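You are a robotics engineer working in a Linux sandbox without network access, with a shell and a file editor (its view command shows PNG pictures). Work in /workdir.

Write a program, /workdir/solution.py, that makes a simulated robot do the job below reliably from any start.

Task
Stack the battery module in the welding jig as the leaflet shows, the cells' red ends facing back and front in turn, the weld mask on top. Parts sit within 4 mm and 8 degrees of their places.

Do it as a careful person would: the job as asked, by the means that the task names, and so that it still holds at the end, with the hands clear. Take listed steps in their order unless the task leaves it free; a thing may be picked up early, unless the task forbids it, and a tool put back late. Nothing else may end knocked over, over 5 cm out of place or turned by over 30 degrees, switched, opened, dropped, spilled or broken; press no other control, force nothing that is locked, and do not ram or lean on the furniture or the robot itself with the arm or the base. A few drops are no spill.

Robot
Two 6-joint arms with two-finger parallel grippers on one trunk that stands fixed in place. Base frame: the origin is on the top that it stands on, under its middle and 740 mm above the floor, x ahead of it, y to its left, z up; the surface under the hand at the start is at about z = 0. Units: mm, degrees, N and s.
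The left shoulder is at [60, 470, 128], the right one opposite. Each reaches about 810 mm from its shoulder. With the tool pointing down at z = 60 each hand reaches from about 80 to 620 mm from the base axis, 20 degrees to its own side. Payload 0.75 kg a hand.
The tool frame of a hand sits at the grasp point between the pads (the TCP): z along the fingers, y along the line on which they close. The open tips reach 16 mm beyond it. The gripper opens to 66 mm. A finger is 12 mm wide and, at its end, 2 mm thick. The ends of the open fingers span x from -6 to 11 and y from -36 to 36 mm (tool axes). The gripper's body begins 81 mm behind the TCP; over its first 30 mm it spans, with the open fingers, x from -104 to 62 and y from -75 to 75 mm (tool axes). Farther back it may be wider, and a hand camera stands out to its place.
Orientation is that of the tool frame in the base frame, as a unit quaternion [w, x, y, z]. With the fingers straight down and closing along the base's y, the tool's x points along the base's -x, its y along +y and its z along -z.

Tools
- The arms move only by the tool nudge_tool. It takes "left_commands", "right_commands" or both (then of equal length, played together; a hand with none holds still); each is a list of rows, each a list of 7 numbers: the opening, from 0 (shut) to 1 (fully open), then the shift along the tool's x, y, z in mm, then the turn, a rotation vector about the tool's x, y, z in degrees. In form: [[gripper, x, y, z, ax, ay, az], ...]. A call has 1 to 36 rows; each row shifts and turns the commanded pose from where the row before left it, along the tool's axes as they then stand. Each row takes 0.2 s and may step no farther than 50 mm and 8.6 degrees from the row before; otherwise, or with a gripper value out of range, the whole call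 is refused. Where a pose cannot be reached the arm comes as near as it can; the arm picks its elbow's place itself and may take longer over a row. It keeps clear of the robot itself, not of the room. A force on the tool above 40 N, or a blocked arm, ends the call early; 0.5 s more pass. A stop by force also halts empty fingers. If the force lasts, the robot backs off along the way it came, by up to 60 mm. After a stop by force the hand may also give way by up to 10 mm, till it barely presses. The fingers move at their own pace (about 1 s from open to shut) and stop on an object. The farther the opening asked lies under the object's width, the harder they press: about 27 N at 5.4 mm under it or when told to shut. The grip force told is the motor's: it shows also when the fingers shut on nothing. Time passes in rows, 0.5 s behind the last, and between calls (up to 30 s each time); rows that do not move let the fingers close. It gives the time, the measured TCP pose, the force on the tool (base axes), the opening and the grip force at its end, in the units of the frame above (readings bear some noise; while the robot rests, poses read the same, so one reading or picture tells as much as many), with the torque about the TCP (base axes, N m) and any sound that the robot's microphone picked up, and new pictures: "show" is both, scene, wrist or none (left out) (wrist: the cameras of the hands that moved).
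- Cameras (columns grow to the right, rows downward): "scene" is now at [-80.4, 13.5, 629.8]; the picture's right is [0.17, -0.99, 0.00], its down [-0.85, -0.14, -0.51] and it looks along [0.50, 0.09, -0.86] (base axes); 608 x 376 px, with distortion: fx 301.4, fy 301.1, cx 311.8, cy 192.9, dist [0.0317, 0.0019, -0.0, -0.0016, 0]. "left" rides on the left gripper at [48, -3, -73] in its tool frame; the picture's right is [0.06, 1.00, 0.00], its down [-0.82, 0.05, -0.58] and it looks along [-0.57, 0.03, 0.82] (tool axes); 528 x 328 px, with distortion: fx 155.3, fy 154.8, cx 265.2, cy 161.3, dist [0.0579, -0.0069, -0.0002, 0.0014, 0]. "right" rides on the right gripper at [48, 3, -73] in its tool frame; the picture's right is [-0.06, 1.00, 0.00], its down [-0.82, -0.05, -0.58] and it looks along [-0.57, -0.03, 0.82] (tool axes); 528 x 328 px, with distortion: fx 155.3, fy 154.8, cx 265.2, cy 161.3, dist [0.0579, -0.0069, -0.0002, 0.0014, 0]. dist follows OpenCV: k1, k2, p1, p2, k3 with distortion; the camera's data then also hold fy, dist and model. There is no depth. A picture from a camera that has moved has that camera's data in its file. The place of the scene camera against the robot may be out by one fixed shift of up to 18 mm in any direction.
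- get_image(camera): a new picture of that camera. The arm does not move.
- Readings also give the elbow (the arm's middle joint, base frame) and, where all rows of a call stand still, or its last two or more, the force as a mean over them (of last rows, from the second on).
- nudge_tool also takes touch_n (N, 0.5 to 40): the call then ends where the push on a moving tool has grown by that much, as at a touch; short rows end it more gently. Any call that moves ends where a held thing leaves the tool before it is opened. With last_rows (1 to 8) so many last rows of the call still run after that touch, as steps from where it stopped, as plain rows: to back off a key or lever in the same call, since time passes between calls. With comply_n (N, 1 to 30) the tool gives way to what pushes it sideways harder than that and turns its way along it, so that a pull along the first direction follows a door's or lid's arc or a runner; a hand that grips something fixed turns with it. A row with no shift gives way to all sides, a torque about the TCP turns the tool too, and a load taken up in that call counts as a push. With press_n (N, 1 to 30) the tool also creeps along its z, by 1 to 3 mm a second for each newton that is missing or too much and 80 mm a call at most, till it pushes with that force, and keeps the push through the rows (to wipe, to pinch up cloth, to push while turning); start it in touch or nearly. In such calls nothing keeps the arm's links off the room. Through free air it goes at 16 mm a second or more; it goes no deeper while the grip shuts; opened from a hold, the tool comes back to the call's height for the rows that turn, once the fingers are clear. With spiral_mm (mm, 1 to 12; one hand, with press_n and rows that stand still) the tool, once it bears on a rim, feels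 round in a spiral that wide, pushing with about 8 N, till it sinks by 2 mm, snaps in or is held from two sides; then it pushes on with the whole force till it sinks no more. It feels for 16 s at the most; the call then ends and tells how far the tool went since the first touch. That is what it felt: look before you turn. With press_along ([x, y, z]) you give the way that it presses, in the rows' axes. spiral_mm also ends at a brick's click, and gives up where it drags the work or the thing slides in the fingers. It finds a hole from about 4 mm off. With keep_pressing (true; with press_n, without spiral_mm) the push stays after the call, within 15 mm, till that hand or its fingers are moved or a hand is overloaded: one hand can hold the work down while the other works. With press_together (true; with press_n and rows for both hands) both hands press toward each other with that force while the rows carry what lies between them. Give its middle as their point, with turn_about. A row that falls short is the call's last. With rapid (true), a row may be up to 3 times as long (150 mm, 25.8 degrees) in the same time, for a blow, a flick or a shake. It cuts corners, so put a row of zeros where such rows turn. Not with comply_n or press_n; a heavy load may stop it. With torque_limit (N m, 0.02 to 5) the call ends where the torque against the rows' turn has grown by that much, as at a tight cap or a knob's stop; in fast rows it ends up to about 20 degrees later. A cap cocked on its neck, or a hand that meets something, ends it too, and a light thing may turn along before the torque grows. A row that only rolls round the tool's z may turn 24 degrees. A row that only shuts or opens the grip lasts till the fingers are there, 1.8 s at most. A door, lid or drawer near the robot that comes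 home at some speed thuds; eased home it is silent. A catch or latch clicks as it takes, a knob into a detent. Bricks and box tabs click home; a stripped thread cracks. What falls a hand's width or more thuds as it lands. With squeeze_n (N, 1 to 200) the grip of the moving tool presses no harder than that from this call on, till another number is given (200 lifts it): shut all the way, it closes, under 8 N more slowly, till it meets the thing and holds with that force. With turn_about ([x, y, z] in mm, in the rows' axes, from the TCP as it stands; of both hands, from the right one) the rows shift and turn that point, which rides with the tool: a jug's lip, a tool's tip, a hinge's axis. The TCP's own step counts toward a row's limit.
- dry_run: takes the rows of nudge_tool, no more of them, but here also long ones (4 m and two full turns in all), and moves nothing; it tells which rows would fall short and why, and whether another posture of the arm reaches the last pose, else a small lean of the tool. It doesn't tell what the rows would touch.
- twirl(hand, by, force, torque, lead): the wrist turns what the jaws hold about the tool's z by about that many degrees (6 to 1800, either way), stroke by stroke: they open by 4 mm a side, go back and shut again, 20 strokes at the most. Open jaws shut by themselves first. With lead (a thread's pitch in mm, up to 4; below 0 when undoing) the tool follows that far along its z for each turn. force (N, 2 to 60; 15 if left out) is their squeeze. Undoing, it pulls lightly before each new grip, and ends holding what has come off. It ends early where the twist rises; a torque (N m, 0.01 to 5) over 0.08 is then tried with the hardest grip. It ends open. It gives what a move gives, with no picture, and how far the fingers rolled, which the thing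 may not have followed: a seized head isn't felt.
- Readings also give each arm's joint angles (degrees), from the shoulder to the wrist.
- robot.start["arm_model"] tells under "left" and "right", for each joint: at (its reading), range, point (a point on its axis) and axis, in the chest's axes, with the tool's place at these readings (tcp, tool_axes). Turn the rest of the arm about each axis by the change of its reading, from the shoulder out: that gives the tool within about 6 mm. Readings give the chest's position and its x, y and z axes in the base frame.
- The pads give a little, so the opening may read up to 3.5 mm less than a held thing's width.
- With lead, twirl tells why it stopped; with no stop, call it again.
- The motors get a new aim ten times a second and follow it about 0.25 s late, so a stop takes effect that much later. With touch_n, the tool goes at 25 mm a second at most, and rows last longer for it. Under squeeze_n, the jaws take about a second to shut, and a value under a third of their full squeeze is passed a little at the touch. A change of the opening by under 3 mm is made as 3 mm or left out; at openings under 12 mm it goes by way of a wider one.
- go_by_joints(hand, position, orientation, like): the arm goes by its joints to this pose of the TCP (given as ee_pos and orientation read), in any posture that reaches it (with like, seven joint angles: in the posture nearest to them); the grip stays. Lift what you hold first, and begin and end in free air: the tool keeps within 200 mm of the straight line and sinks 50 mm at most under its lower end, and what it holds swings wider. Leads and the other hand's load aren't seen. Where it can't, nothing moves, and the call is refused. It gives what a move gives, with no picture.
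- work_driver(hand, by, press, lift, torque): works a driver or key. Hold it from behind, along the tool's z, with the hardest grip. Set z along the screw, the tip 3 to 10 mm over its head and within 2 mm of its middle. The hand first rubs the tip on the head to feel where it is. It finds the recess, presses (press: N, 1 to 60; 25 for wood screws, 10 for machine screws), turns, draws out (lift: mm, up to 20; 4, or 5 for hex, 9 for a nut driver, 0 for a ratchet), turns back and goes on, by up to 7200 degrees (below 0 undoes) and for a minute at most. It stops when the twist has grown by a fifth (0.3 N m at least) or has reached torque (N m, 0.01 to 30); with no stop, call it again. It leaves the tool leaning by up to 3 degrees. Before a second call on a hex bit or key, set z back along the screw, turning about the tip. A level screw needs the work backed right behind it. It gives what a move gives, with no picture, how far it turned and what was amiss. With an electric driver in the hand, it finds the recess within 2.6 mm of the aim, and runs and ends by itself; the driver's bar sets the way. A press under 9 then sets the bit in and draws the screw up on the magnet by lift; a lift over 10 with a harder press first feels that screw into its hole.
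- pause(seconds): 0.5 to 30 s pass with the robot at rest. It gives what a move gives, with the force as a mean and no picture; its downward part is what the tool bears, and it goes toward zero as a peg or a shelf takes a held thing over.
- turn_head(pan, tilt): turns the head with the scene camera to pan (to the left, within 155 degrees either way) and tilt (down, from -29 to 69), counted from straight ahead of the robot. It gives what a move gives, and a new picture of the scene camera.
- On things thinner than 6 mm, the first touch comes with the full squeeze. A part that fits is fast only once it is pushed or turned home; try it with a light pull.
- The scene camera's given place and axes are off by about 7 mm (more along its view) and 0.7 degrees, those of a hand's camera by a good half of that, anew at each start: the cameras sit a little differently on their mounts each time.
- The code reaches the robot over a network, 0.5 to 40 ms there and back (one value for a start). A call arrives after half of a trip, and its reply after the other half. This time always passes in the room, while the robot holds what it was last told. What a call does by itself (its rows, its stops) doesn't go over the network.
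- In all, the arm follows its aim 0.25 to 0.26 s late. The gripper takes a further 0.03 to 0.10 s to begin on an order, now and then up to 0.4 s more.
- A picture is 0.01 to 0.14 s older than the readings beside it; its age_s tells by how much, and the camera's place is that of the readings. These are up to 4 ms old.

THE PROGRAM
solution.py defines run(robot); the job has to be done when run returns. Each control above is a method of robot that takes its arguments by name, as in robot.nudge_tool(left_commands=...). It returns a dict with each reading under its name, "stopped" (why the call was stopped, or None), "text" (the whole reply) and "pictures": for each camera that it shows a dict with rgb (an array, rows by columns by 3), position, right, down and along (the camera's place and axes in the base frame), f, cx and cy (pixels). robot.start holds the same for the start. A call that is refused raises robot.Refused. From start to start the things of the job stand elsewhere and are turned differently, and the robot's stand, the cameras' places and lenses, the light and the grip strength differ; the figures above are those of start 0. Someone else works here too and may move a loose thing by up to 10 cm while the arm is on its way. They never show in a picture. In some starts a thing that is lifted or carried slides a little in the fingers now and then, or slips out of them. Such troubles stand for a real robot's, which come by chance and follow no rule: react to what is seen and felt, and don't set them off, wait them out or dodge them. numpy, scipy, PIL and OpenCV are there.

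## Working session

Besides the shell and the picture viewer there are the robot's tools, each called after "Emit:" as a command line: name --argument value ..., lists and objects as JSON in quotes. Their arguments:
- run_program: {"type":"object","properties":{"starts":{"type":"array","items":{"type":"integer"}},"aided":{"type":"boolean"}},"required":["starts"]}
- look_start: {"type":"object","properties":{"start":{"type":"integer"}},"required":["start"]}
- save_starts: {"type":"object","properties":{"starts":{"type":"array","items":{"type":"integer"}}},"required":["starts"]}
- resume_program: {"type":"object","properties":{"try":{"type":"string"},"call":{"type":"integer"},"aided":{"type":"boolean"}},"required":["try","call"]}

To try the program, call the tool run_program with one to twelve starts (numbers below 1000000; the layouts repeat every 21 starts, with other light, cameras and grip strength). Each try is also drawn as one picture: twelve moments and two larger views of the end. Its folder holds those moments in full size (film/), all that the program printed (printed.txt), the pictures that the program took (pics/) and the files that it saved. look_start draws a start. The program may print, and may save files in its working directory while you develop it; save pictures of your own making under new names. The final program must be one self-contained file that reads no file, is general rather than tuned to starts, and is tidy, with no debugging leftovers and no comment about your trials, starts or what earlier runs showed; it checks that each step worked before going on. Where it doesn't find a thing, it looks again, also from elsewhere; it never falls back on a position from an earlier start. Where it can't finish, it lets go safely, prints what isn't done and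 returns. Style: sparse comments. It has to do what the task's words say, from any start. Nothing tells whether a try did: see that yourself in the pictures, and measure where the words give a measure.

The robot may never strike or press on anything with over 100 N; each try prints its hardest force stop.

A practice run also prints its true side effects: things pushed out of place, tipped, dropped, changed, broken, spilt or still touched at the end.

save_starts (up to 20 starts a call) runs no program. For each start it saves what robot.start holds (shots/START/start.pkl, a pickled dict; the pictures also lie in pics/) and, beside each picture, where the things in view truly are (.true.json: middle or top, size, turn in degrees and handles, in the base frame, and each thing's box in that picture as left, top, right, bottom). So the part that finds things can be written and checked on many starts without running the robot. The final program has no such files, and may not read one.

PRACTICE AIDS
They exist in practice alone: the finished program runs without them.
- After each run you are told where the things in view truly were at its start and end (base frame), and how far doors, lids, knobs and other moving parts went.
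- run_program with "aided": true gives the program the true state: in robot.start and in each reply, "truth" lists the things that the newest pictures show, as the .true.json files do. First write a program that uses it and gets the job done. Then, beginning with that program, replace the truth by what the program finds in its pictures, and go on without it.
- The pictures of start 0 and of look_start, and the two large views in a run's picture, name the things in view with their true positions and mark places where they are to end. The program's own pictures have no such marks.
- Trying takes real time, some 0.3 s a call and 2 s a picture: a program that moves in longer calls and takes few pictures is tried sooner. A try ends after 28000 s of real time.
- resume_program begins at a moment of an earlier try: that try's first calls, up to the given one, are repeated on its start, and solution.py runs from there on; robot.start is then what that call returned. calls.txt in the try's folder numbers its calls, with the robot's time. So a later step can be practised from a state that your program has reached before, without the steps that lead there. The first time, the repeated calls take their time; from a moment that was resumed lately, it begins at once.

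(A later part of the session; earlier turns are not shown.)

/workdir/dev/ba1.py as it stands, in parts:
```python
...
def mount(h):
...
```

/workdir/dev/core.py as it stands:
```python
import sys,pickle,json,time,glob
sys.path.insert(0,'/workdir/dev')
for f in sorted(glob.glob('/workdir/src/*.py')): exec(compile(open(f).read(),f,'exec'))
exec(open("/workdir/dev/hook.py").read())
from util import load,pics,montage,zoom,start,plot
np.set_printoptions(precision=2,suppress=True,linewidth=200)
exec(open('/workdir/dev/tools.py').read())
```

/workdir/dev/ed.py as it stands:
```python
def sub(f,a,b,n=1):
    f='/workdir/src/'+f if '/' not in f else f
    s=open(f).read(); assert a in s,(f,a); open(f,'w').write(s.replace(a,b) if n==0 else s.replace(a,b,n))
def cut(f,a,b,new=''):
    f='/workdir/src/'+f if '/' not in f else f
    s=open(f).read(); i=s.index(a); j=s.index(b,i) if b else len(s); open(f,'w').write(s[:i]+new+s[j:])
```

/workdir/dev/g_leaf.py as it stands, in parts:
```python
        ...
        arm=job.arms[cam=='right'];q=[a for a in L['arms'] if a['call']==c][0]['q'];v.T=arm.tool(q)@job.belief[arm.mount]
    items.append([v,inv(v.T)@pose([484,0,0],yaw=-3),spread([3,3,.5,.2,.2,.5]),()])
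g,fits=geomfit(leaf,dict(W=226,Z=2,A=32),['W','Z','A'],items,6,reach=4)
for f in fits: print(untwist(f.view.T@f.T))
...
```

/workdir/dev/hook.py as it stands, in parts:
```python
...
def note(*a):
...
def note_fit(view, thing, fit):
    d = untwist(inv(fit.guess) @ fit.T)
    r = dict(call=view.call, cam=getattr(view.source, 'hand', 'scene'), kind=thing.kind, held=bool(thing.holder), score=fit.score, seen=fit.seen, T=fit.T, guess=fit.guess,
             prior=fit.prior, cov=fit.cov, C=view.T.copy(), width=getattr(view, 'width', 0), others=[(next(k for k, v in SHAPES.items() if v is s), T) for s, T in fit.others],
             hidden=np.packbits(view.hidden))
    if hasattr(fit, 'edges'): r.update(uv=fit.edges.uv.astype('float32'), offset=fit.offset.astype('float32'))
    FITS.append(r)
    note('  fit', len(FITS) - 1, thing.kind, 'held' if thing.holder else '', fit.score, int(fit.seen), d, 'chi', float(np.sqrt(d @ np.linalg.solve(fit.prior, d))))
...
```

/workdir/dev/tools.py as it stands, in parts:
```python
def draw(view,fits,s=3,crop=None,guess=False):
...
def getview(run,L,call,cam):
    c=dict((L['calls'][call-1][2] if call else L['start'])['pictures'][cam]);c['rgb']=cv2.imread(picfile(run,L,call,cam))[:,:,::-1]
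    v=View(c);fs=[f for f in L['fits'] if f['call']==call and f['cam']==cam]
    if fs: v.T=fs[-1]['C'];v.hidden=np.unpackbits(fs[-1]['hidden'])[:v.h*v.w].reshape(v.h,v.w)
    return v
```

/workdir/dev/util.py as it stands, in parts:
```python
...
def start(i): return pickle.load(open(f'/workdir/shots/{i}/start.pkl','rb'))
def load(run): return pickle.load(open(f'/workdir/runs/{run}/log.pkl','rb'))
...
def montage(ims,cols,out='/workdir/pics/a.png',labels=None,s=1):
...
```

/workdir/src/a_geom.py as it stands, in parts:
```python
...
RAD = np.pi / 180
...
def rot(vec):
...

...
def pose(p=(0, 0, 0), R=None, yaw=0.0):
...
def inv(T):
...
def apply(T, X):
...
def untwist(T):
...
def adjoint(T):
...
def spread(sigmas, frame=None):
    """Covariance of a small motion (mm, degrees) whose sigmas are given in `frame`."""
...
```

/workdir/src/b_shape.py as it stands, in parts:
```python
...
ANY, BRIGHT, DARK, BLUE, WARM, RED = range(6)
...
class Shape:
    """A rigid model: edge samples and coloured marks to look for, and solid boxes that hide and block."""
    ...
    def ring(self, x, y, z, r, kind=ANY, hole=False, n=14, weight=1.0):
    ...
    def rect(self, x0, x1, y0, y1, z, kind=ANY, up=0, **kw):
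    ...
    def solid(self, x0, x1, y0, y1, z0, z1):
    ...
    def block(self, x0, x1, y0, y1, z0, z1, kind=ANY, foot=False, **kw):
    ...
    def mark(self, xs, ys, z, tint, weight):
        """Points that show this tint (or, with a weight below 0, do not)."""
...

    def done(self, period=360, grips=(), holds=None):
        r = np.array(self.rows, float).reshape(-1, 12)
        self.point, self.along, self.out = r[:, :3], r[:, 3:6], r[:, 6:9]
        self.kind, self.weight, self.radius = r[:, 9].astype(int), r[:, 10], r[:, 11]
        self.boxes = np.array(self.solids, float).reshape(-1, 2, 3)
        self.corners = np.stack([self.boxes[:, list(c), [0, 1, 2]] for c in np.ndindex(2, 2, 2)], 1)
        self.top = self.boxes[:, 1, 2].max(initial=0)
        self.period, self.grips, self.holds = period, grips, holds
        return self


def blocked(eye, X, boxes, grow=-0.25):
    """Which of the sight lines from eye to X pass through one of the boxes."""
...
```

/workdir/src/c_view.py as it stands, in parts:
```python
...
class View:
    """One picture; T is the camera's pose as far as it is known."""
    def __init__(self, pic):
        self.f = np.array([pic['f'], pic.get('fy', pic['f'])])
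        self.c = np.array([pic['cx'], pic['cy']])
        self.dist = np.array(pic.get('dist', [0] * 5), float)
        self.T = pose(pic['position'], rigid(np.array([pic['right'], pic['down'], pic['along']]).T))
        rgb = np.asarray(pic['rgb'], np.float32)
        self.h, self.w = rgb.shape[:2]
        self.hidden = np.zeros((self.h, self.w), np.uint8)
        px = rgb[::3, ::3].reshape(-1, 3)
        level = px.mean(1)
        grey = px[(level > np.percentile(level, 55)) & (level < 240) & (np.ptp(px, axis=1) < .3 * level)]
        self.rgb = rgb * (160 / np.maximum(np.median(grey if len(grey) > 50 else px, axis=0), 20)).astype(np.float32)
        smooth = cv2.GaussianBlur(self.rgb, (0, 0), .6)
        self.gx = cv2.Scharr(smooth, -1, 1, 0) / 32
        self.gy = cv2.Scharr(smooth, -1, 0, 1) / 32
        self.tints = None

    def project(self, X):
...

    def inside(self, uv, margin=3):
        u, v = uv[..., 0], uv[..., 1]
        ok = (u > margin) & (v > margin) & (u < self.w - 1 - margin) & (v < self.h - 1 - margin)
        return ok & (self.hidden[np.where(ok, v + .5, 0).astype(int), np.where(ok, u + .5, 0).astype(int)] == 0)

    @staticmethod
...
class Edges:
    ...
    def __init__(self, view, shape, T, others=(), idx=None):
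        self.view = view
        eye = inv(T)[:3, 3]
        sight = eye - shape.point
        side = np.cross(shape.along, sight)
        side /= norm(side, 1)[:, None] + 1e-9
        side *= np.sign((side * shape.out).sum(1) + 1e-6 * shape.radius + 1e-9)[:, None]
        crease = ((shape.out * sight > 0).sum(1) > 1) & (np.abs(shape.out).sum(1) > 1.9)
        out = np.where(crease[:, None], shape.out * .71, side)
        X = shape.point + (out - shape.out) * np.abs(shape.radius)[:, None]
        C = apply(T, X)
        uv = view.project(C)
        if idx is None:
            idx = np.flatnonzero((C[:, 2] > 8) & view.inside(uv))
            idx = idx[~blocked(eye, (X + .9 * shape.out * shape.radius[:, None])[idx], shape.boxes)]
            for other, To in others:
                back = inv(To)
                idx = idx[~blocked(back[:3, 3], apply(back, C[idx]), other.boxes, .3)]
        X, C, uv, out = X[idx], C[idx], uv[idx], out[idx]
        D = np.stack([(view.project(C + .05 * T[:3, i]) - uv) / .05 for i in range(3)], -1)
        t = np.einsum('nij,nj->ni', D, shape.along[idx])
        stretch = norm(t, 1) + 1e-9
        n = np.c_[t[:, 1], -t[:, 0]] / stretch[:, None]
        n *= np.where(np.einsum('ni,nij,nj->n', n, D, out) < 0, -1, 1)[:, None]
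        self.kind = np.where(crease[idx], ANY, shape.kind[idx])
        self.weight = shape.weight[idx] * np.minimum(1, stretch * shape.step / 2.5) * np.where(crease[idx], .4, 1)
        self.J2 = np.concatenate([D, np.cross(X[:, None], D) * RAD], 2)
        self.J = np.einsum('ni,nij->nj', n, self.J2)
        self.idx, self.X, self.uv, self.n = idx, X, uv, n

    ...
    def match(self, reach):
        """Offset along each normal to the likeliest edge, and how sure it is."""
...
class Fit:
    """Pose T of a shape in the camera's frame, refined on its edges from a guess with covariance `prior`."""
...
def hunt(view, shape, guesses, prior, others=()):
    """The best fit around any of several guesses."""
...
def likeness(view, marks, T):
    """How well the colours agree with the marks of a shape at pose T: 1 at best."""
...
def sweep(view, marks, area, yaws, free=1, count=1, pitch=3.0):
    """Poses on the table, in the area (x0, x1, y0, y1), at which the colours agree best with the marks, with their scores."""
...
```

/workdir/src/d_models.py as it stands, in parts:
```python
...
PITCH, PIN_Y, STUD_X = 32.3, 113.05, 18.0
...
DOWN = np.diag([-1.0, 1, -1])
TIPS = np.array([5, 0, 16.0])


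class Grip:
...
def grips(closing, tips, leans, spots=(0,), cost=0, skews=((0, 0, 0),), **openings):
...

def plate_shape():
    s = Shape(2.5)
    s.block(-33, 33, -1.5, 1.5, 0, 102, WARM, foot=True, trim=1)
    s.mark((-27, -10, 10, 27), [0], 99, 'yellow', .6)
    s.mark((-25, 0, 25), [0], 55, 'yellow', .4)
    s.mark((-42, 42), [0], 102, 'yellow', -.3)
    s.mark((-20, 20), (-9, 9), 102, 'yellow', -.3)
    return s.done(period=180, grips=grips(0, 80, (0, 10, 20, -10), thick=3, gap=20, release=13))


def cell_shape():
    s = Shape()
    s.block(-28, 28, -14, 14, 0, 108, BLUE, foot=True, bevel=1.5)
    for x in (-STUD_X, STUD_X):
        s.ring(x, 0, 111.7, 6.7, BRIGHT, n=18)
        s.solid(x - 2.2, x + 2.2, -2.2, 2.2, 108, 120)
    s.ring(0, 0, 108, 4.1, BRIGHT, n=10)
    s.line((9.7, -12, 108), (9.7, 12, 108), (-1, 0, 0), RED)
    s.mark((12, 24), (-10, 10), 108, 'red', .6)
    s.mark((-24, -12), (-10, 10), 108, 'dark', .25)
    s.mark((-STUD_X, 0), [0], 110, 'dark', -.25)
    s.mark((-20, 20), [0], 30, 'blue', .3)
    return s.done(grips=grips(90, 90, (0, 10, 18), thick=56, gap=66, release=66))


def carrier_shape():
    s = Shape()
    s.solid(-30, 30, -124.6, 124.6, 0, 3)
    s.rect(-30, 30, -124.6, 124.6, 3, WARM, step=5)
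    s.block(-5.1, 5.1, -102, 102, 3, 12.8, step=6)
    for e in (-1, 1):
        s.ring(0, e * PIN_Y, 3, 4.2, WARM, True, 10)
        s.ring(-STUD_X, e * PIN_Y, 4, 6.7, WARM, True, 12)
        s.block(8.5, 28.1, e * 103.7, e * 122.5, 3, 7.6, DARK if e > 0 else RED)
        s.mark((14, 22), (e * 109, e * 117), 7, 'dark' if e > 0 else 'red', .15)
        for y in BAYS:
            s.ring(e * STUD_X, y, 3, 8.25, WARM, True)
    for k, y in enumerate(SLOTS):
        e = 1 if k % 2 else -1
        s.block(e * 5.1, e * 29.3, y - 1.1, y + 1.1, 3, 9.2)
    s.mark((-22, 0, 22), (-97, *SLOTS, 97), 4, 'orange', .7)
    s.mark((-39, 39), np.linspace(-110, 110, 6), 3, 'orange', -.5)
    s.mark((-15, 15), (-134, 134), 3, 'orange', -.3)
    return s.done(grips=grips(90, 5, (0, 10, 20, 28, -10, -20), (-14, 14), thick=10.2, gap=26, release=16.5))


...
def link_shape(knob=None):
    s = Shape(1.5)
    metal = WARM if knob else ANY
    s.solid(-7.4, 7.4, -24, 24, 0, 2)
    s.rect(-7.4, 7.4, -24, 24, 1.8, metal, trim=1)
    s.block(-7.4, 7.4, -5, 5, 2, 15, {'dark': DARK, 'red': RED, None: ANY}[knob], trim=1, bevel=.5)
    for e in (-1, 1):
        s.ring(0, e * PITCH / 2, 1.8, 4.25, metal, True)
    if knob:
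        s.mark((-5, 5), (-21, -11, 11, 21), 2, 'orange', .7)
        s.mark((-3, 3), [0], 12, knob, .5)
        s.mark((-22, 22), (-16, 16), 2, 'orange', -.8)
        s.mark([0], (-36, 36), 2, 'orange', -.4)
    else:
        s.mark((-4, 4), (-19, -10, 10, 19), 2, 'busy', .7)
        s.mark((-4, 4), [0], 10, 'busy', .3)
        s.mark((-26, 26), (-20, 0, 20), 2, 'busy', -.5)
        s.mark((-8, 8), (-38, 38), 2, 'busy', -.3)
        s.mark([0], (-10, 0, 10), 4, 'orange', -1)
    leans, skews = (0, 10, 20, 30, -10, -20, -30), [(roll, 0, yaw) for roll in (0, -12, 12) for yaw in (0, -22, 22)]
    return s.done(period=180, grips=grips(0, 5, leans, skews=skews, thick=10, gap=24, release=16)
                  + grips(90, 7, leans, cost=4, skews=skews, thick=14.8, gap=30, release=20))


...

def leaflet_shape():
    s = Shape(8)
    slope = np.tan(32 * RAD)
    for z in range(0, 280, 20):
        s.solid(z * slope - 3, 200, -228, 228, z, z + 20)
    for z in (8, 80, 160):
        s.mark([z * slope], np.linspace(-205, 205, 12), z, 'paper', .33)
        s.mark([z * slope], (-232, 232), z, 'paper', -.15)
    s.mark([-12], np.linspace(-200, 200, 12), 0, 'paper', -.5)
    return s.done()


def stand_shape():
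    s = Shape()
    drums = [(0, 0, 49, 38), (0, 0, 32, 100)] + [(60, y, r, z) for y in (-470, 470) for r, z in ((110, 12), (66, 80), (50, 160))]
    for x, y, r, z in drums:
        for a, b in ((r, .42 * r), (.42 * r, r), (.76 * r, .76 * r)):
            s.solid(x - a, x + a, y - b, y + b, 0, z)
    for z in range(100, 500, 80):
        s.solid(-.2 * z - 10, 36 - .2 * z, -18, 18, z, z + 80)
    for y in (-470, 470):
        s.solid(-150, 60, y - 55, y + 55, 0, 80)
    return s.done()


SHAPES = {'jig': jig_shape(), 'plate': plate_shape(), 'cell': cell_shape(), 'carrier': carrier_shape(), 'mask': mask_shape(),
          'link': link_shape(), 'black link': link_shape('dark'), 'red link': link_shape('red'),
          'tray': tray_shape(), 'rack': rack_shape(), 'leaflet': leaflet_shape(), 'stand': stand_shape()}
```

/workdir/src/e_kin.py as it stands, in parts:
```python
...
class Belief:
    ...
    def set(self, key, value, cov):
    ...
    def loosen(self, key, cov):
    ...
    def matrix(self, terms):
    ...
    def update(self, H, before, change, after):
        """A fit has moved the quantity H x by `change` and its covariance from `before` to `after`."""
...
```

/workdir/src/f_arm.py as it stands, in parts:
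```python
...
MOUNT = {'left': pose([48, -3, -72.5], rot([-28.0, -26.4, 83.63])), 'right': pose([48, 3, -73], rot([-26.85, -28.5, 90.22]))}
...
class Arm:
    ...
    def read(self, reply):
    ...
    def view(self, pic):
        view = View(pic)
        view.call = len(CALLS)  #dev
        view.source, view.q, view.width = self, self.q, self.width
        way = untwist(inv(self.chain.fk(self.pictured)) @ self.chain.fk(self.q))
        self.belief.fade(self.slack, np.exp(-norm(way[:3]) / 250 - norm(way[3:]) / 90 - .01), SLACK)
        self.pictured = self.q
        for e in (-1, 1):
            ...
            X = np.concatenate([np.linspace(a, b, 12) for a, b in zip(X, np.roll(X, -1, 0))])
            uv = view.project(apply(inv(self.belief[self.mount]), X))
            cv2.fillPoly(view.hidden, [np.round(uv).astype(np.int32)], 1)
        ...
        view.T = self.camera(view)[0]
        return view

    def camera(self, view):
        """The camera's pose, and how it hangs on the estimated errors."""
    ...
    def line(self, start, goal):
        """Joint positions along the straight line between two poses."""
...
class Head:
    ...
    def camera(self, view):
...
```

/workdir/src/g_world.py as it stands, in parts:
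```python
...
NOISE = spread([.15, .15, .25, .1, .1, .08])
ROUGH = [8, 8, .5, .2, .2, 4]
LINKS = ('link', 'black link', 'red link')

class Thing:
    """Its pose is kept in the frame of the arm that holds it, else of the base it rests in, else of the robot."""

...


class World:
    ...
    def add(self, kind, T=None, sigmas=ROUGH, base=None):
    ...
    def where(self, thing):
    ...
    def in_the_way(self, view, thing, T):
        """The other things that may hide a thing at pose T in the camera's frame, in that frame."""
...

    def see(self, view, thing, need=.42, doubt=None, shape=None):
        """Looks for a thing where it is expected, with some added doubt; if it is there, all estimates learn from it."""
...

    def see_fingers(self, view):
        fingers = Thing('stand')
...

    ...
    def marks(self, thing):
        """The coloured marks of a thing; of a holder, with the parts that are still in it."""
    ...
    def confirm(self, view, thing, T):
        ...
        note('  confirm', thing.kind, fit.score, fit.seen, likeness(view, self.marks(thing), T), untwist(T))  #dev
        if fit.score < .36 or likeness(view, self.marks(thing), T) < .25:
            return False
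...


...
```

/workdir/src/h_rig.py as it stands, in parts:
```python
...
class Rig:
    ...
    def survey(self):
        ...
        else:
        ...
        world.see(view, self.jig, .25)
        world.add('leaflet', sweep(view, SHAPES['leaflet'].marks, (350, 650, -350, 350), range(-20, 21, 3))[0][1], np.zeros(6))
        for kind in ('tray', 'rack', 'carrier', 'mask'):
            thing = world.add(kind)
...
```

View /workdir/pics/a.png

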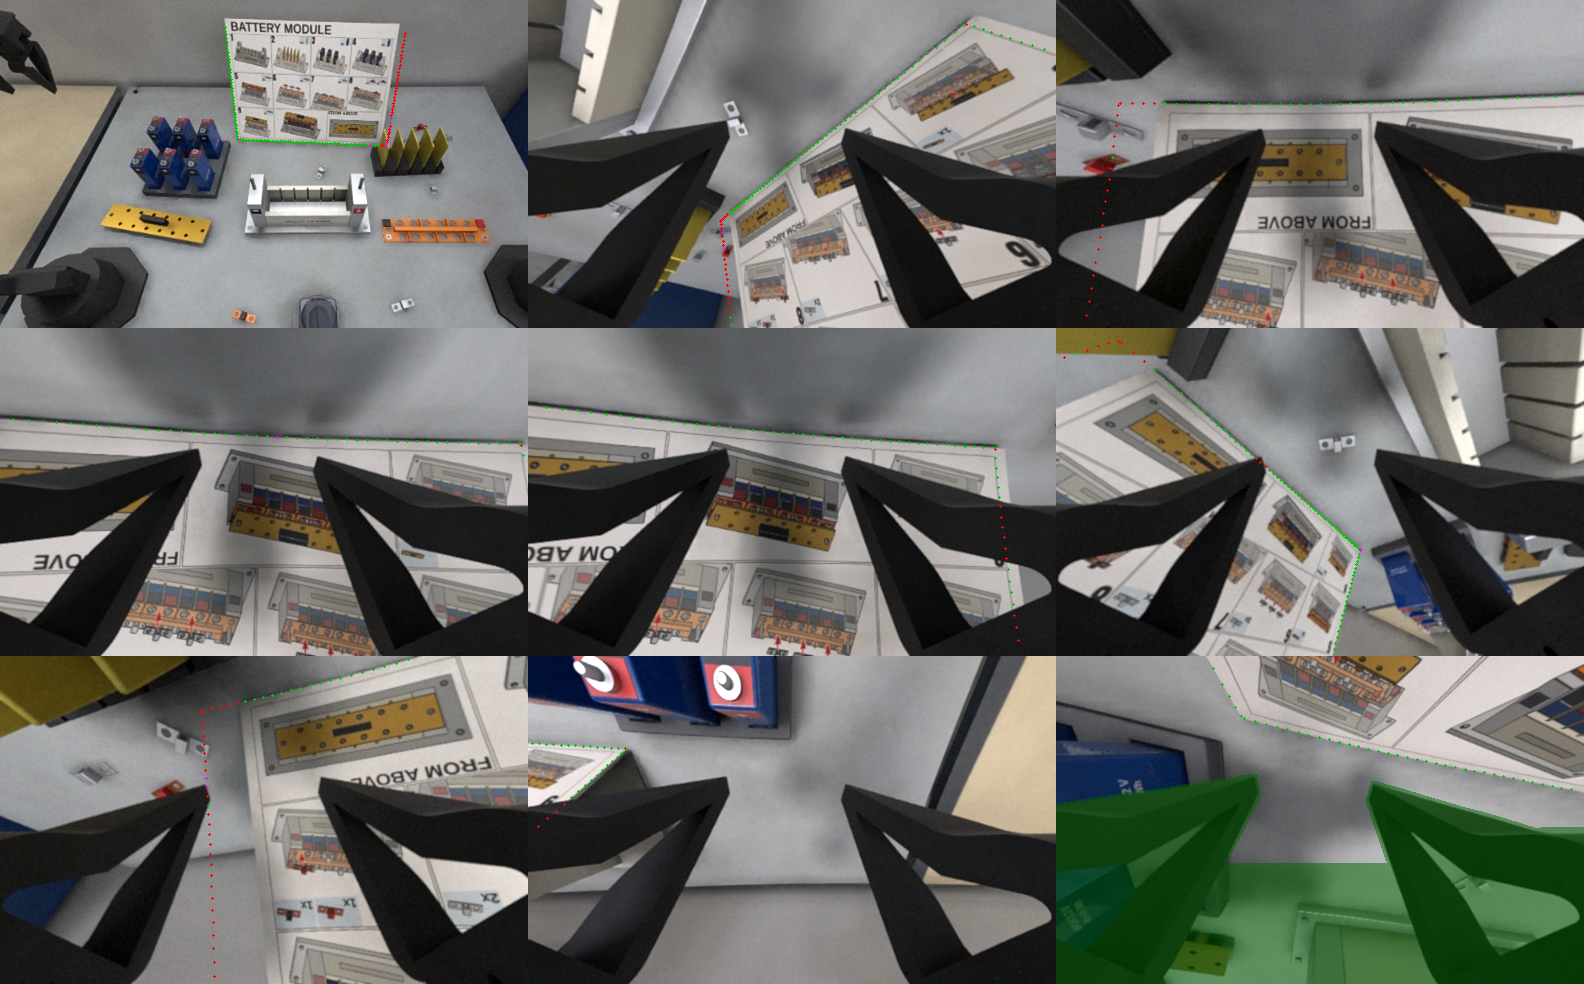

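```bash
cd /workdir/dev; sed -i 's/pose(\[484,0,0\]/pose([483,16,0]/; s/W=226,Z=2,A=32/W=211,Z=3,A=30/' g_leaf.py; python g_leaf.py | grep -v '^\['; cd ..; python - <<'E'
import sys;sys.path.insert(0,'dev')
from ed import *
cut('d_models.py','def plate_shape','def carrier_shape','''def plate_shape():
    s = Shape(2.5)
    s.solid(-33, 33, -1.5, 1.5, 0, 102)
    for e in (-1, 1):
        for o in (-1, 1):
            s.line((e * 33, o * 1.5, 0), (e * 33, o * 1.5, 102), (e, o, 0), WARM, bevel=.5)
            s.line((-33, o * 1.5, 51 + 51 * e), (33, o * 1.5, 51 + 51 * e), (0, o, e), WARM, bevel=.5)
            s.line((e * 33, -.3, 51 + 51 * o), (e * 33, .3, 51 + 51 * o), (e, 0, o), weight=4)
    s.mark((-27, -10, 10, 27), [0], 99, 'yellow', .6)
    s.mark((-25, 0, 25), [0], 55, 'yellow', .4)
    s.mark((-42, 42), [0], 102, 'yellow', -.3)
    s.mark((-20, 20), (-9, 9), 102, 'yellow', -.3)
    openings = dict(leans=(0, 10, 20, -10), thick=3, gap=20, release=13)
    return s.done(period=180, grips=grips(0, 69, **openings) + grips(0, 80, cost=3, **openings))


def cell_shape():
    s = Shape()
    s.block(-28, 28, -13.8, 13.8, 0, 108.6, foot=True, bevel=2, trim=3)
    s.rect(10, 26.1, -11.75, 11.75, 108.8, RED)
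    for x in (-STUD_X, STUD_X):
        s.ring(x, 0, 113.2, 6.6, BRIGHT, n=18)
        s.solid(x - 2.2, x + 2.2, -2.2, 2.2, 108, 120)
    s.ring(0, 0, 109, 4.1, BRIGHT, n=10)
    s.mark((12, 24), (-10, 10), 108, 'red', .6)
    s.mark((-24, -12), (-10, 10), 108, 'dark', .25)
    s.mark((-STUD_X, 0), [0], 110, 'dark', -.25)
    s.mark((-20, 20), [0], 30, 'blue', .3)
    openings = dict(leans=(0, 10, 18), spots=(-1.5, 1.5), thick=56, gap=66, release=66)
    return s.done(grips=[g for tips, cost in ((77, 0), (83, 2), (90, 4)) for g in grips(90, tips, cost=cost, **openings)])


''')
cut('d_models.py','def leaflet_shape','def stand_shape','''def leaflet_shape():
    s = Shape(8)
    slope = np.tan(30 * RAD)
    s.line((0, -211, 3), (0, 211, 3), (-1, 0, 0), BRIGHT)
    for e in (-1, 1):
        s.line((0, e * 211, 3), (250 * slope, e * 211, 253), (0, e, 0), BRIGHT)
    for z in range(0, 280, 20):
        s.solid(z * slope - 3, 200, -214, 214, z, z + 20)
    for z in (12, 80, 160):
        s.mark([z * slope], np.linspace(-203, 203, 12), z, 'paper', .33)
        s.mark([z * slope], (-222, 222), z, 'paper', -.15)
    s.mark([-12], np.linspace(-200, 200, 12), 0, 'paper', -.5)
    return s.done(hollow=True)


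''')
sub('d_models.py',"""        s.mark((-8, 8), (-38, 38), 2, 'busy', -.3)""","""        s.mark((-6, 6), (-50, -38, 38, 50), 2, 'busy', -.7)""")
sub('b_shape.py','def done(self, period=360, grips=(), holds=None):','def done(self, period=360, grips=(), holds=None, hollow=False):')
sub('b_shape.py',"""        self.period, self.grips, self.holds = period, grips, holds
""","""        self.period, self.grips, self.holds, self.hollow = period, grips, holds, hollow
""")
sub('c_view.py',"""            idx = np.flatnonzero((C[:, 2] > 8) & view.inside(uv))
            idx = idx[~blocked(eye, (X + .9 * shape.out * shape.radius[:, None])[idx], shape.boxes)]
""","""            idx = np.flatnonzero((C[:, 2] > 8) & view.inside(uv, view.between_fingers(C)))
            if not shape.hollow:
                idx = idx[~blocked(eye, (X + .9 * shape.out * shape.radius[:, None])[idx], shape.boxes)]
""")
sub('c_view.py',"""    def inside(self, uv, margin=3):
        u, v = uv[..., 0], uv[..., 1]
        ok = (u > margin) & (v > margin) & (u < self.w - 1 - margin) & (v < self.h - 1 - margin)
        return ok & (self.hidden[np.where(ok, v + .5, 0).astype(int), np.where(ok, u + .5, 0).astype(int)] == 0)
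""","""    def between_fingers(self, C):
        X = apply(self.mount, C)
        return (np.abs(X[:, 1]) < self.width / 2 + .9) & (X[:, 2] < 8)

    def inside(self, uv, in_front=False):
        u, v = uv[..., 0], uv[..., 1]
        ok = (u > 3) & (v > 3) & (u < self.w - 4) & (v < self.h - 4)
        return ok & (in_front | (self.hidden[np.where(ok, v + .5, 0).astype(int), np.where(ok, u + .5, 0).astype(int)] == 0))
""")
sub('c_view.py',"""        self.hidden = np.zeros((self.h, self.w), np.uint8)
""","""        self.hidden, self.mount, self.width = np.zeros((self.h, self.w), np.uint8), np.eye(4), 0.0
""")
sub('f_arm.py',"view.source, view.q, view.width = self, self.q, self.width","view.source, view.q, view.width, view.mount = self, self.q, self.width, self.belief[self.mount]")
sub('f_arm.py',"uv = view.project(apply(inv(self.belief[self.mount]), X))","uv = view.project(apply(inv(view.mount), X))")
sub('/workdir/dev/hook.py',"width=getattr(view, 'width', 0),","width=view.width, mount=view.mount,")
sub('/workdir/dev/tools.py',"    return v\ndef","    return v\ndef") if False else None
s=open('dev/tools.py').read().replace("reshape(v.h,v.w)\n","reshape(v.h,v.w);v.width=fs[-1]['width'];v.mount=fs[-1].get('mount',MOUNT.get(cam,np.eye(4)))\n");open('dev/tools.py','w').write(s)
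E
cd dev; python - <<'E'
from core import *
ims=[]
for i in range(20):
    v=View(start(i)['pictures']['scene']);S=SHAPES['leaflet']
    sc,T=sweep(v,S.marks,(350, 650, -350, 350), range(-20, 21, 3))[0]
    f=Fit(v,S,inv(v.T)@T,spread([10,10,4,.5,.5,3]))
    print(i,round(sc,2),untwist(T)[[0,1,5]],round(f.score,2),int(f.seen),untwist(v.T@f.T))
    ims.append(draw(v,[f],1)[:200,100:500])
montage(ims,5)
E
```

```text
W=211.00(0.43) Z=4.43(0.71) A=30.00(0.16)
  scores [0.75 0.6  0.74 0.68 0.85 0.71 0.71 0.57 0.7  0.8 ]
W=210.70(0.42) Z=6.50(0.69) A=30.02(0.16)
  scores [0.78 0.61 0.75 0.66 0.87 0.71 0.73 0.6  0.7  0.79]
0 0.68 [506.  82.  -2.] 0.65 124 [497.79  73.67  10.29   0.21  -0.06  -0.55]
1 0.69 [485. -98.   4.] 0.62 125 [494.08 -53.82   0.28   0.26  -0.02  -0.35]
2 0.64 [485. -20.  -2.] 0.43 121 [487.79 -44.34  -0.43  -0.07   0.04  -1.41]
3 0.62 [488. -17.   1.] 0.49 127 [485.01   1.43   5.     0.21  -0.28  -3.86]
4 0.71 [ 503. -104.  -11.] 0.79 123 [ 490.81 -109.76   13.01   -0.22   -0.33   -7.67]
5 0.75 [527. -14.   1.] 0.48 118 [524.25 -11.51   6.04   0.01  -0.03  -1.07]
6 0.71 [512.  13.  -2.] 0.64 127 [508.82  12.85   7.36   0.25   0.03  -2.22]
7 0.64 [503. 112.   1.] 0.55 124 [512.56 108.07  -9.39  -0.07   0.23   1.53]
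8 0.78 [530.  85.   4.] 0.85 122 [518.49  80.32  13.91   0.23  -0.5    3.59]
9 0.77 [437.  37.  -5.] 0.66 112 [431.31  26.33  15.33   0.08  -0.24   0.02]
10 0.68 [518. -26.   1.] 0.45 120 [515.18 -25.89  -1.33   0.05  -0.    -0.16]
11 0.59 [509. -11.  -2.] 0.59 103 [512.43 -19.89   0.13  -0.16  -0.04   0.34]
12 0.9 [530. -62.   1.] 0.75 124 [523.1  -58.57   4.35   0.08  -0.16  -1.47]
13 0.68 [536. 100.  -2.] 0.58 119 [536.88  96.82   3.9    0.11  -0.05  -0.5 ]
14 0.81 [488.  -8.   1.] 0.61 119 [483.66  -4.44   8.12  -0.03  -0.08   0.91]
15 0.64 [524. -20.  -2.] 0.5 124 [523.98 -18.41   4.67  -0.03  -0.05  -0.69]
16 0.52 [521.  31.   1.] 0.53 125 [514.42  29.47   8.63  -0.12  -0.31  -0.11]
17 0.6 [512.  22.   1.] 0.65 121 [505.88  23.69  12.04   0.24  -0.25   0.8 ]
18 0.77 [425. -38.  -5.] 0.6 125 [422.87 -48.08   3.51  -0.03  -0.1   -1.24]
19 0.63 [563.  -8.  -2.] 0.58 118 [566.21  -6.22  -0.98   0.06  -0.06  -0.77]
```

View /workdir/pics/a.png

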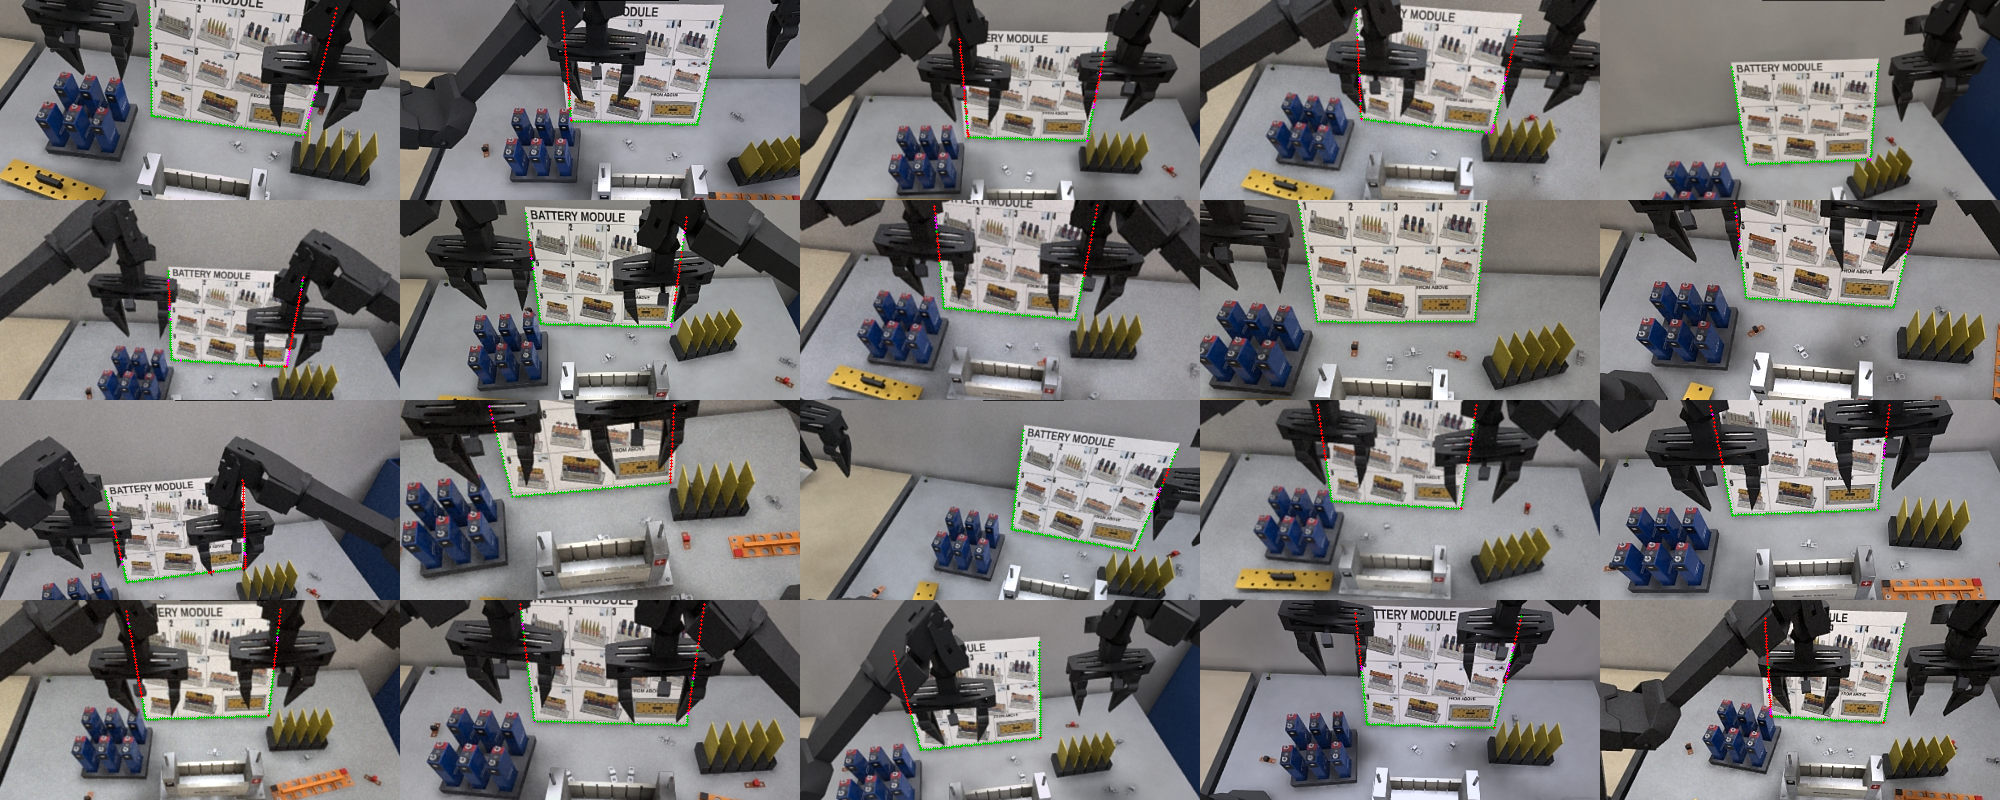

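```bash
cd /workdir; python - <<'E'
import sys;sys.path.insert(0,'dev')
from ed import *
sub('d_models.py',"""(0, -211, 3), (0, 211, 3)""","""(0, -211, 5), (0, 211, 5)""")
sub('d_models.py',"""(0, e * 211, 3), (250 * slope, e * 211, 253)""","""(0, e * 211, 5), (250 * slope, e * 211, 255)""")
sub('b_shape.py',"""        self.top = self.boxes[:, 1, 2].max(initial=0)
""","""        x, y, self.top = self.boxes[:, 1].max(0, initial=0)
        self.foot = np.array([(a, b, 0) for a in (-x, x) for b in (-y, y)])
""")
cut('g_world.py','    def see(self','    def see_fingers','''    def match(self, view, thing, doubt=SURE, shape=None):
        """The fit of a thing where it is expected, with some added doubt."""
        belief, source = self.belief, view.source
        C, terms = (belief[source.mount], [(source.mount, np.eye(6))]) if thing.holder else source.camera(view)
        T = inv(C) @ (belief[thing] if thing.holder else self.where(thing))
        terms = [(key, -adjoint(inv(T)) @ block) for key, block in terms] + [(thing, np.eye(6))]
        H = belief.matrix(terms + ([(thing.base, adjoint(inv(belief[thing])))] if thing.base else []))
        others = () if shape else self.in_the_way(view, thing, T)
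        return H, Fit(view, shape or thing.shape, T, H @ belief.cov @ H.T + doubt + NOISE, others)

    def see(self, view, thing, need=.42, doubt=SURE, shape=None):
        """Whether the thing is where it is expected; if so, all estimates learn from it."""
        H, fit = self.match(view, thing, doubt, shape)
        note_fit(view, thing, fit)  #dev
        if fit.score < need or fit.seen < 8:
            return False
        self.belief.loosen(thing, doubt)
        self.belief.update(H, fit.prior, untwist(inv(fit.guess) @ fit.T), fit.cov)
        view.T = view.source.camera(view)[0]
        return True

    def see_held(self, view, thing):
        """Sees how a thing sits in the fingers, allowing that it has slid or swung round the pads."""
        pads = inv(self.belief[thing]) @ PADS
        steady = spread([.3, .05, .3, .05, .4, .1], pads)
        near = self.match(view, thing, steady)[1]
        far = shifted(view, near, pads)
        if far and far.score > max(near.score + .07, .4) and far.seen > .5 * near.seen:
            note('  shifted', thing.kind, near.score, far.score, untwist(inv(pads) @ inv(near.guess) @ far.T @ pads))  #dev
            T = view.mount @ far.T
            self.belief.set(thing, T, spread([1, .4, 1, .6, 1.2, .6], inv(T) @ PADS))
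        return self.see(view, thing, .35, steady)

''')
sub('g_world.py','''class Thing:''','''def shifted(view, fit, pads):
    """The best fit among poses to which a held thing may have moved."""
    guesses = [fit.guess @ pads @ pose([0, 0, slide], rot([0, swing, 0])) @ inv(pads) for slide in (-4, 4, 12) for swing in (-10, 0, 10)]
    return hunt(view, fit.shape, guesses, fit.prior + spread([1.5, .2, 2, .3, 2.5, .3], pads), fit.others)


class Thing:''')
sub('g_world.py',"ROUGH = [","SURE = np.zeros((6, 6))\nROUGH = [")
sub('d_models.py',"TIPS = np.array([5, 0, 16.0])\n","TIPS = np.array([5, 0, 16.0])\nPADS = pose(TIPS - [0, 0, 4])\n")
sub('g_world.py',"if fit.score < .36 or likeness(view, self.marks(thing), T) < .25:","if fit.score < .42 or fit.seen < 55 or likeness(view, self.marks(thing), T) < .35:")
sub('h_rig.py',"""        world.add('leaflet', sweep(view, SHAPES['leaflet'].marks, (350, 650, -350, 350), range(-20, 21, 3))[0][1], np.zeros(6))
""","""        T = sweep(view, SHAPES['leaflet'].marks, (350, 650, -350, 350), range(-20, 21, 3))[0][1]
        world.see(view, world.add('leaflet', T, [10, 14, .5, .2, .2, 3]), .35)
""")
E
cd dev; cat > t_held.py <<'E'
from core import *
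import sys
ims=[];lab=[]
for run in sys.argv[2:]:
    L=load(run);prev=None;calls=set();kind=sys.argv[1]
    for i,f in enumerate(L['fits']):
        if not f['held']:
            if f['kind']==kind: prev=None
            continue
        if f['kind']!=kind or f['call'] in calls: continue
        calls.add(f['call']);v=getview(run,L,f['call'],f['cam']);S=SHAPES[kind]
        G=f['guess'] if prev is None else prev
        pads=inv(v.mount@G)@PADS
        P=f['prior'] if prev is None else spread([.4,.2,.4,.2,.5,.2],pads)+NOISE
        others=[(SHAPES[k],T) for k,T in f['others']]
        t=time.time();near=Fit(v,S,G,P,others);far=shifted(v,near,pads);t=time.time()-t
        use=far if far and far.score>max(near.score+.07,.4) else near
        d=lambda f:untwist(inv(pads)@inv(G)@f.T@pads)
        print(run[-2:],f['call'],'new' if prev is None else '   ',f'{near.score:.2f}',d(near)[[0,2,4]].round(1),f'{far.score:.2f}',d(far)[[0,2,4]].round(1),'SHIFT' if use is far else '',f'{t:.1f}s')
        prev=use.T
        if use is far or far.score>near.score+.04: ims.append(draw(v,[far],3,(225,0,80,230) if kind=='plate' else (165,20,200,200)));lab.append(f"{run[-2:]} {f['call']}")
if ims: montage(ims[:16],8 if kind=='plate' else 3,labels=lab)
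E
python t_held.py plate 015_start21 015_start23 015_start24
```

```text
21 66 new 0.67 [-0.  -0.6  0.3] 0.67 [-0.  -0.6  0.3]  0.4s
21 68     0.49 [-0.2  0.1 -0. ] 0.54 [-1.1  0.8  0.3]  0.2s
21 70     0.50 [0.  0.  0.3] 0.51 [-0.1 -0.1  0.9]  0.2s
21 100 new 0.52 [ 0.1 -0.7 -0.2] 0.52 [ 0.3 -0.9 -0.3]  0.4s
21 102     0.54 [ 0.1 -0.   0.1] 0.55 [ 0.2 -0.2  0.1]  0.3s
21 104     0.52 [ 0.2 -0.2  0.4] 0.52 [ 0.4 -0.4  0.3]  0.2s
21 119     0.51 [ 0.2 -0.1  0.2] 0.51 [ 0.4 -0.3  0.1]  0.2s
21 130     0.53 [-0.1 -0.  -0.1] 0.53 [-0.3  0.1  0.1]  0.3s
21 160 new 0.65 [-0.4 -0.9  0.3] 0.65 [-0.4 -0.9  0.3]  0.3s
21 162     0.43 [0.5 1.  0.2] 0.52 [-0.5  5.7 -0.3] SHIFT 0.2s
21 164     0.58 [ 0.   0.1 -0.3] 0.58 [ 0.1  0.  -0.3]  0.2s
21 184 new 0.54 [ 0.  -0.8 -0.2] 0.53 [ 0.  -0.6 -1.2]  0.4s
21 186     0.50 [-0.   0.1  0. ] 0.52 [ 0.2 -0.1 -0.2]  0.3s
21 188     0.45 [0.4 0.1 1. ] 0.53 [ 0.9 -2.7  0.8] SHIFT 0.2s
21 222 new 0.66 [-0.2 -0.5  0.4] 0.66 [-0.2 -0.6  0.4]  0.3s
21 224     0.55 [-0.3  0.2 -0.2] 0.57 [-0.9  0.6  0.2]  0.2s
21 226     0.54 [ 0.  -0.   0.8] 0.56 [-0.5  0.8  0.1]  0.2s
21 249 new 0.53 [-0.2 -0.4 -1. ] 0.53 [-0.1 -0.4 -1.1]  0.4s
21 251     0.47 [ 0.2 -0.1  0.9] 0.51 [-0.1  0.1  1.1]  0.3s
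21 253     0.43 [0.3 0.  0.7] 0.52 [ 0.1 -2.1  0.9] SHIFT 0.3s
21 262     0.50 [-0.4 -0.8 -0.2] 0.52 [ 0.   1.8 -0.6]  0.3s
21 284 new 0.67 [-0.2 -0.1 -0.3] 0.68 [-0.2  0.  -0.5]  0.3s
21 287     0.55 [ 0.1 -0.1 -0.3] 0.60 [-0.1  0.4 -1.4]  0.2s
21 289     0.63 [-0.1  0.  -0.1] 0.67 [-0.5  0.7 -1.4]  0.2s
21 329 new 0.66 [-0.4 -0.2 -0.4] 0.66 [-0.5  0.  -0.7]  0.3s
21 332     0.36 [-0.1 -0.1 -0.1] 0.46 [ 2.  -0.7 -4.8] SHIFT 0.1s
21 334     0.44 [ 0.4 -0.3 -0.2] 0.47 [-2.3  1.3  3.9]  0.2s
23 100 new 0.48 [0.9 0.6 0. ] 0.73 [-1.2 14.7 -0.2] SHIFT 0.3s
23 103     0.36 [-0.4  0.4  0.1] 0.64 [-0.  -0.7  2.2] SHIFT 0.2s
23 105     0.57 [-0.2 -0.   0.5] 0.64 [-0.3  2.   2.4] SHIFT 0.2s
23 120     0.36 [ 0.  -0.   0.1] 0.67 [-1.4 -5.4 14.6] SHIFT 0.2s
23 151 new 0.50 [ 0.7 -0.8 -0.2] 0.53 [-0.3  8.7  0.4]  0.4s
23 154     0.49 [0.  0.4 0.6] 0.52 [-0.   0.5  0.8]  0.3s
23 156     0.58 [-0.1  0.1  0. ] 0.58 [-0.1  0.1 -0. ]  0.2s
23 188 new 0.67 [ 1.4 -0.8  0.3] 0.67 [ 1.5 -0.9  0.3]  0.4s
23 191     0.54 [-0.2  0.1  0.4] 0.58 [-0.2  0.1  0.6]  0.2s
23 193     0.63 [-0.1  0.1 -0.2] 0.63 [-0.2  0.2 -0.2]  0.2s
23 202     0.55 [0.  0.  0.1] 0.55 [ 1.2  0.7 -8.7]  0.2s
23 223 new 0.69 [ 0.7 -0.7  0.4] 0.69 [ 0.7 -0.7  0.4]  0.4s
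23 226     0.52 [-0.1 -0.1  0.2] 0.55 [ 0.1 -2.1  0.2]  0.3s
23 228     0.58 [ 0.2 -0.1  0.6] 0.61 [ 0.1  0.1 -0.5]  0.3s
23 250 new 0.69 [ 0.4 -0.8  0.5] 0.69 [ 0.4 -0.8  0.5]  0.4s
23 253     0.64 [-0.1  0.2 -0.1] 0.65 [-0.2  0.2 -0.1]  0.2s
23 255     0.63 [ 0.1 -0.1  0.2] 0.64 [ 0.2 -0.1  0.2]  0.2s
24 110 new 0.62 [-0.8 -0.2 -0.2] 0.62 [-0.8 -0.2 -0.2]  0.4s
24 112     0.45 [-0.1  0.1  0.1] 0.50 [-0.7  0.6  0.5]  0.3s
24 114     0.49 [-0.   0.1 -0.2] 0.51 [ 0.6  0.3 -6.9]  0.3s
24 149 new 0.52 [-0.6 -0.3  0.9] 0.55 [ 0.2 -0.1 -9.2]  0.4s
24 151     0.61 [-0.3  0.2 -0.3] 0.61 [-0.6  0.4 -0.1]  0.3s
24 153     0.60 [ 0.  -0.2  0.5] 0.60 [ -0.6   1.2 -15.3]  0.3s
24 183 new 0.60 [ 0.1  0.3 -1.2] 0.60 [-1.8  1.6  0.4]  0.5s
24 185     0.46 [-0.2  0.1 -0.1] 0.49 [-2.2  1.5  1.5]  0.4s
24 187     0.46 [-0.   0.2 -0.1] 0.50 [-3.   2.9  0.7]  0.3s
24 210 new 0.62 [-0.5  0.2 -0.2] 0.62 [-0.5  0.2 -0.2]  0.4s
24 213     0.56 [-0.4  0.1 -0.1] 0.58 [-0.5  0.2 -0.1]  0.3s
24 215     0.49 [-0.2  0.  -0.1] 0.55 [ 1.7 -0.8 -5.4]  0.3s
24 237 new 0.61 [ 0.  -0.1 -0.1] 0.61 [ 0.  -0.1 -0.2]  0.4s
24 239     0.47 [-0.2  0.3  0.1] 0.51 [-0.6  0.6  0.3]  0.3s
24 241     0.55 [-0.1  0.1 -0.3] 0.55 [-0.6  0.5  0.1]  0.3s
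24 256     0.51 [ 0.1 -0.1 -0. ] 0.51 [ 0.1 -0.1 -0.1]  0.3s
24 270     0.51 [-0.  -0.8  0.3] 0.52 [ 0.  -1.1  0.4]  0.3s
24 293 new 0.58 [-0.3 -0.  -0.2] 0.57 [-0.3 -0.  -0.3]  0.4s
24 295     0.44 [-0.1  0.2 -0.2] 0.49 [-0.3  0.4 -0.3]  0.3s
24 297     0.56 [ 0.1  0.1 -0.2] 0.57 [ 0.1  0.1 -0.2]  0.3s
```

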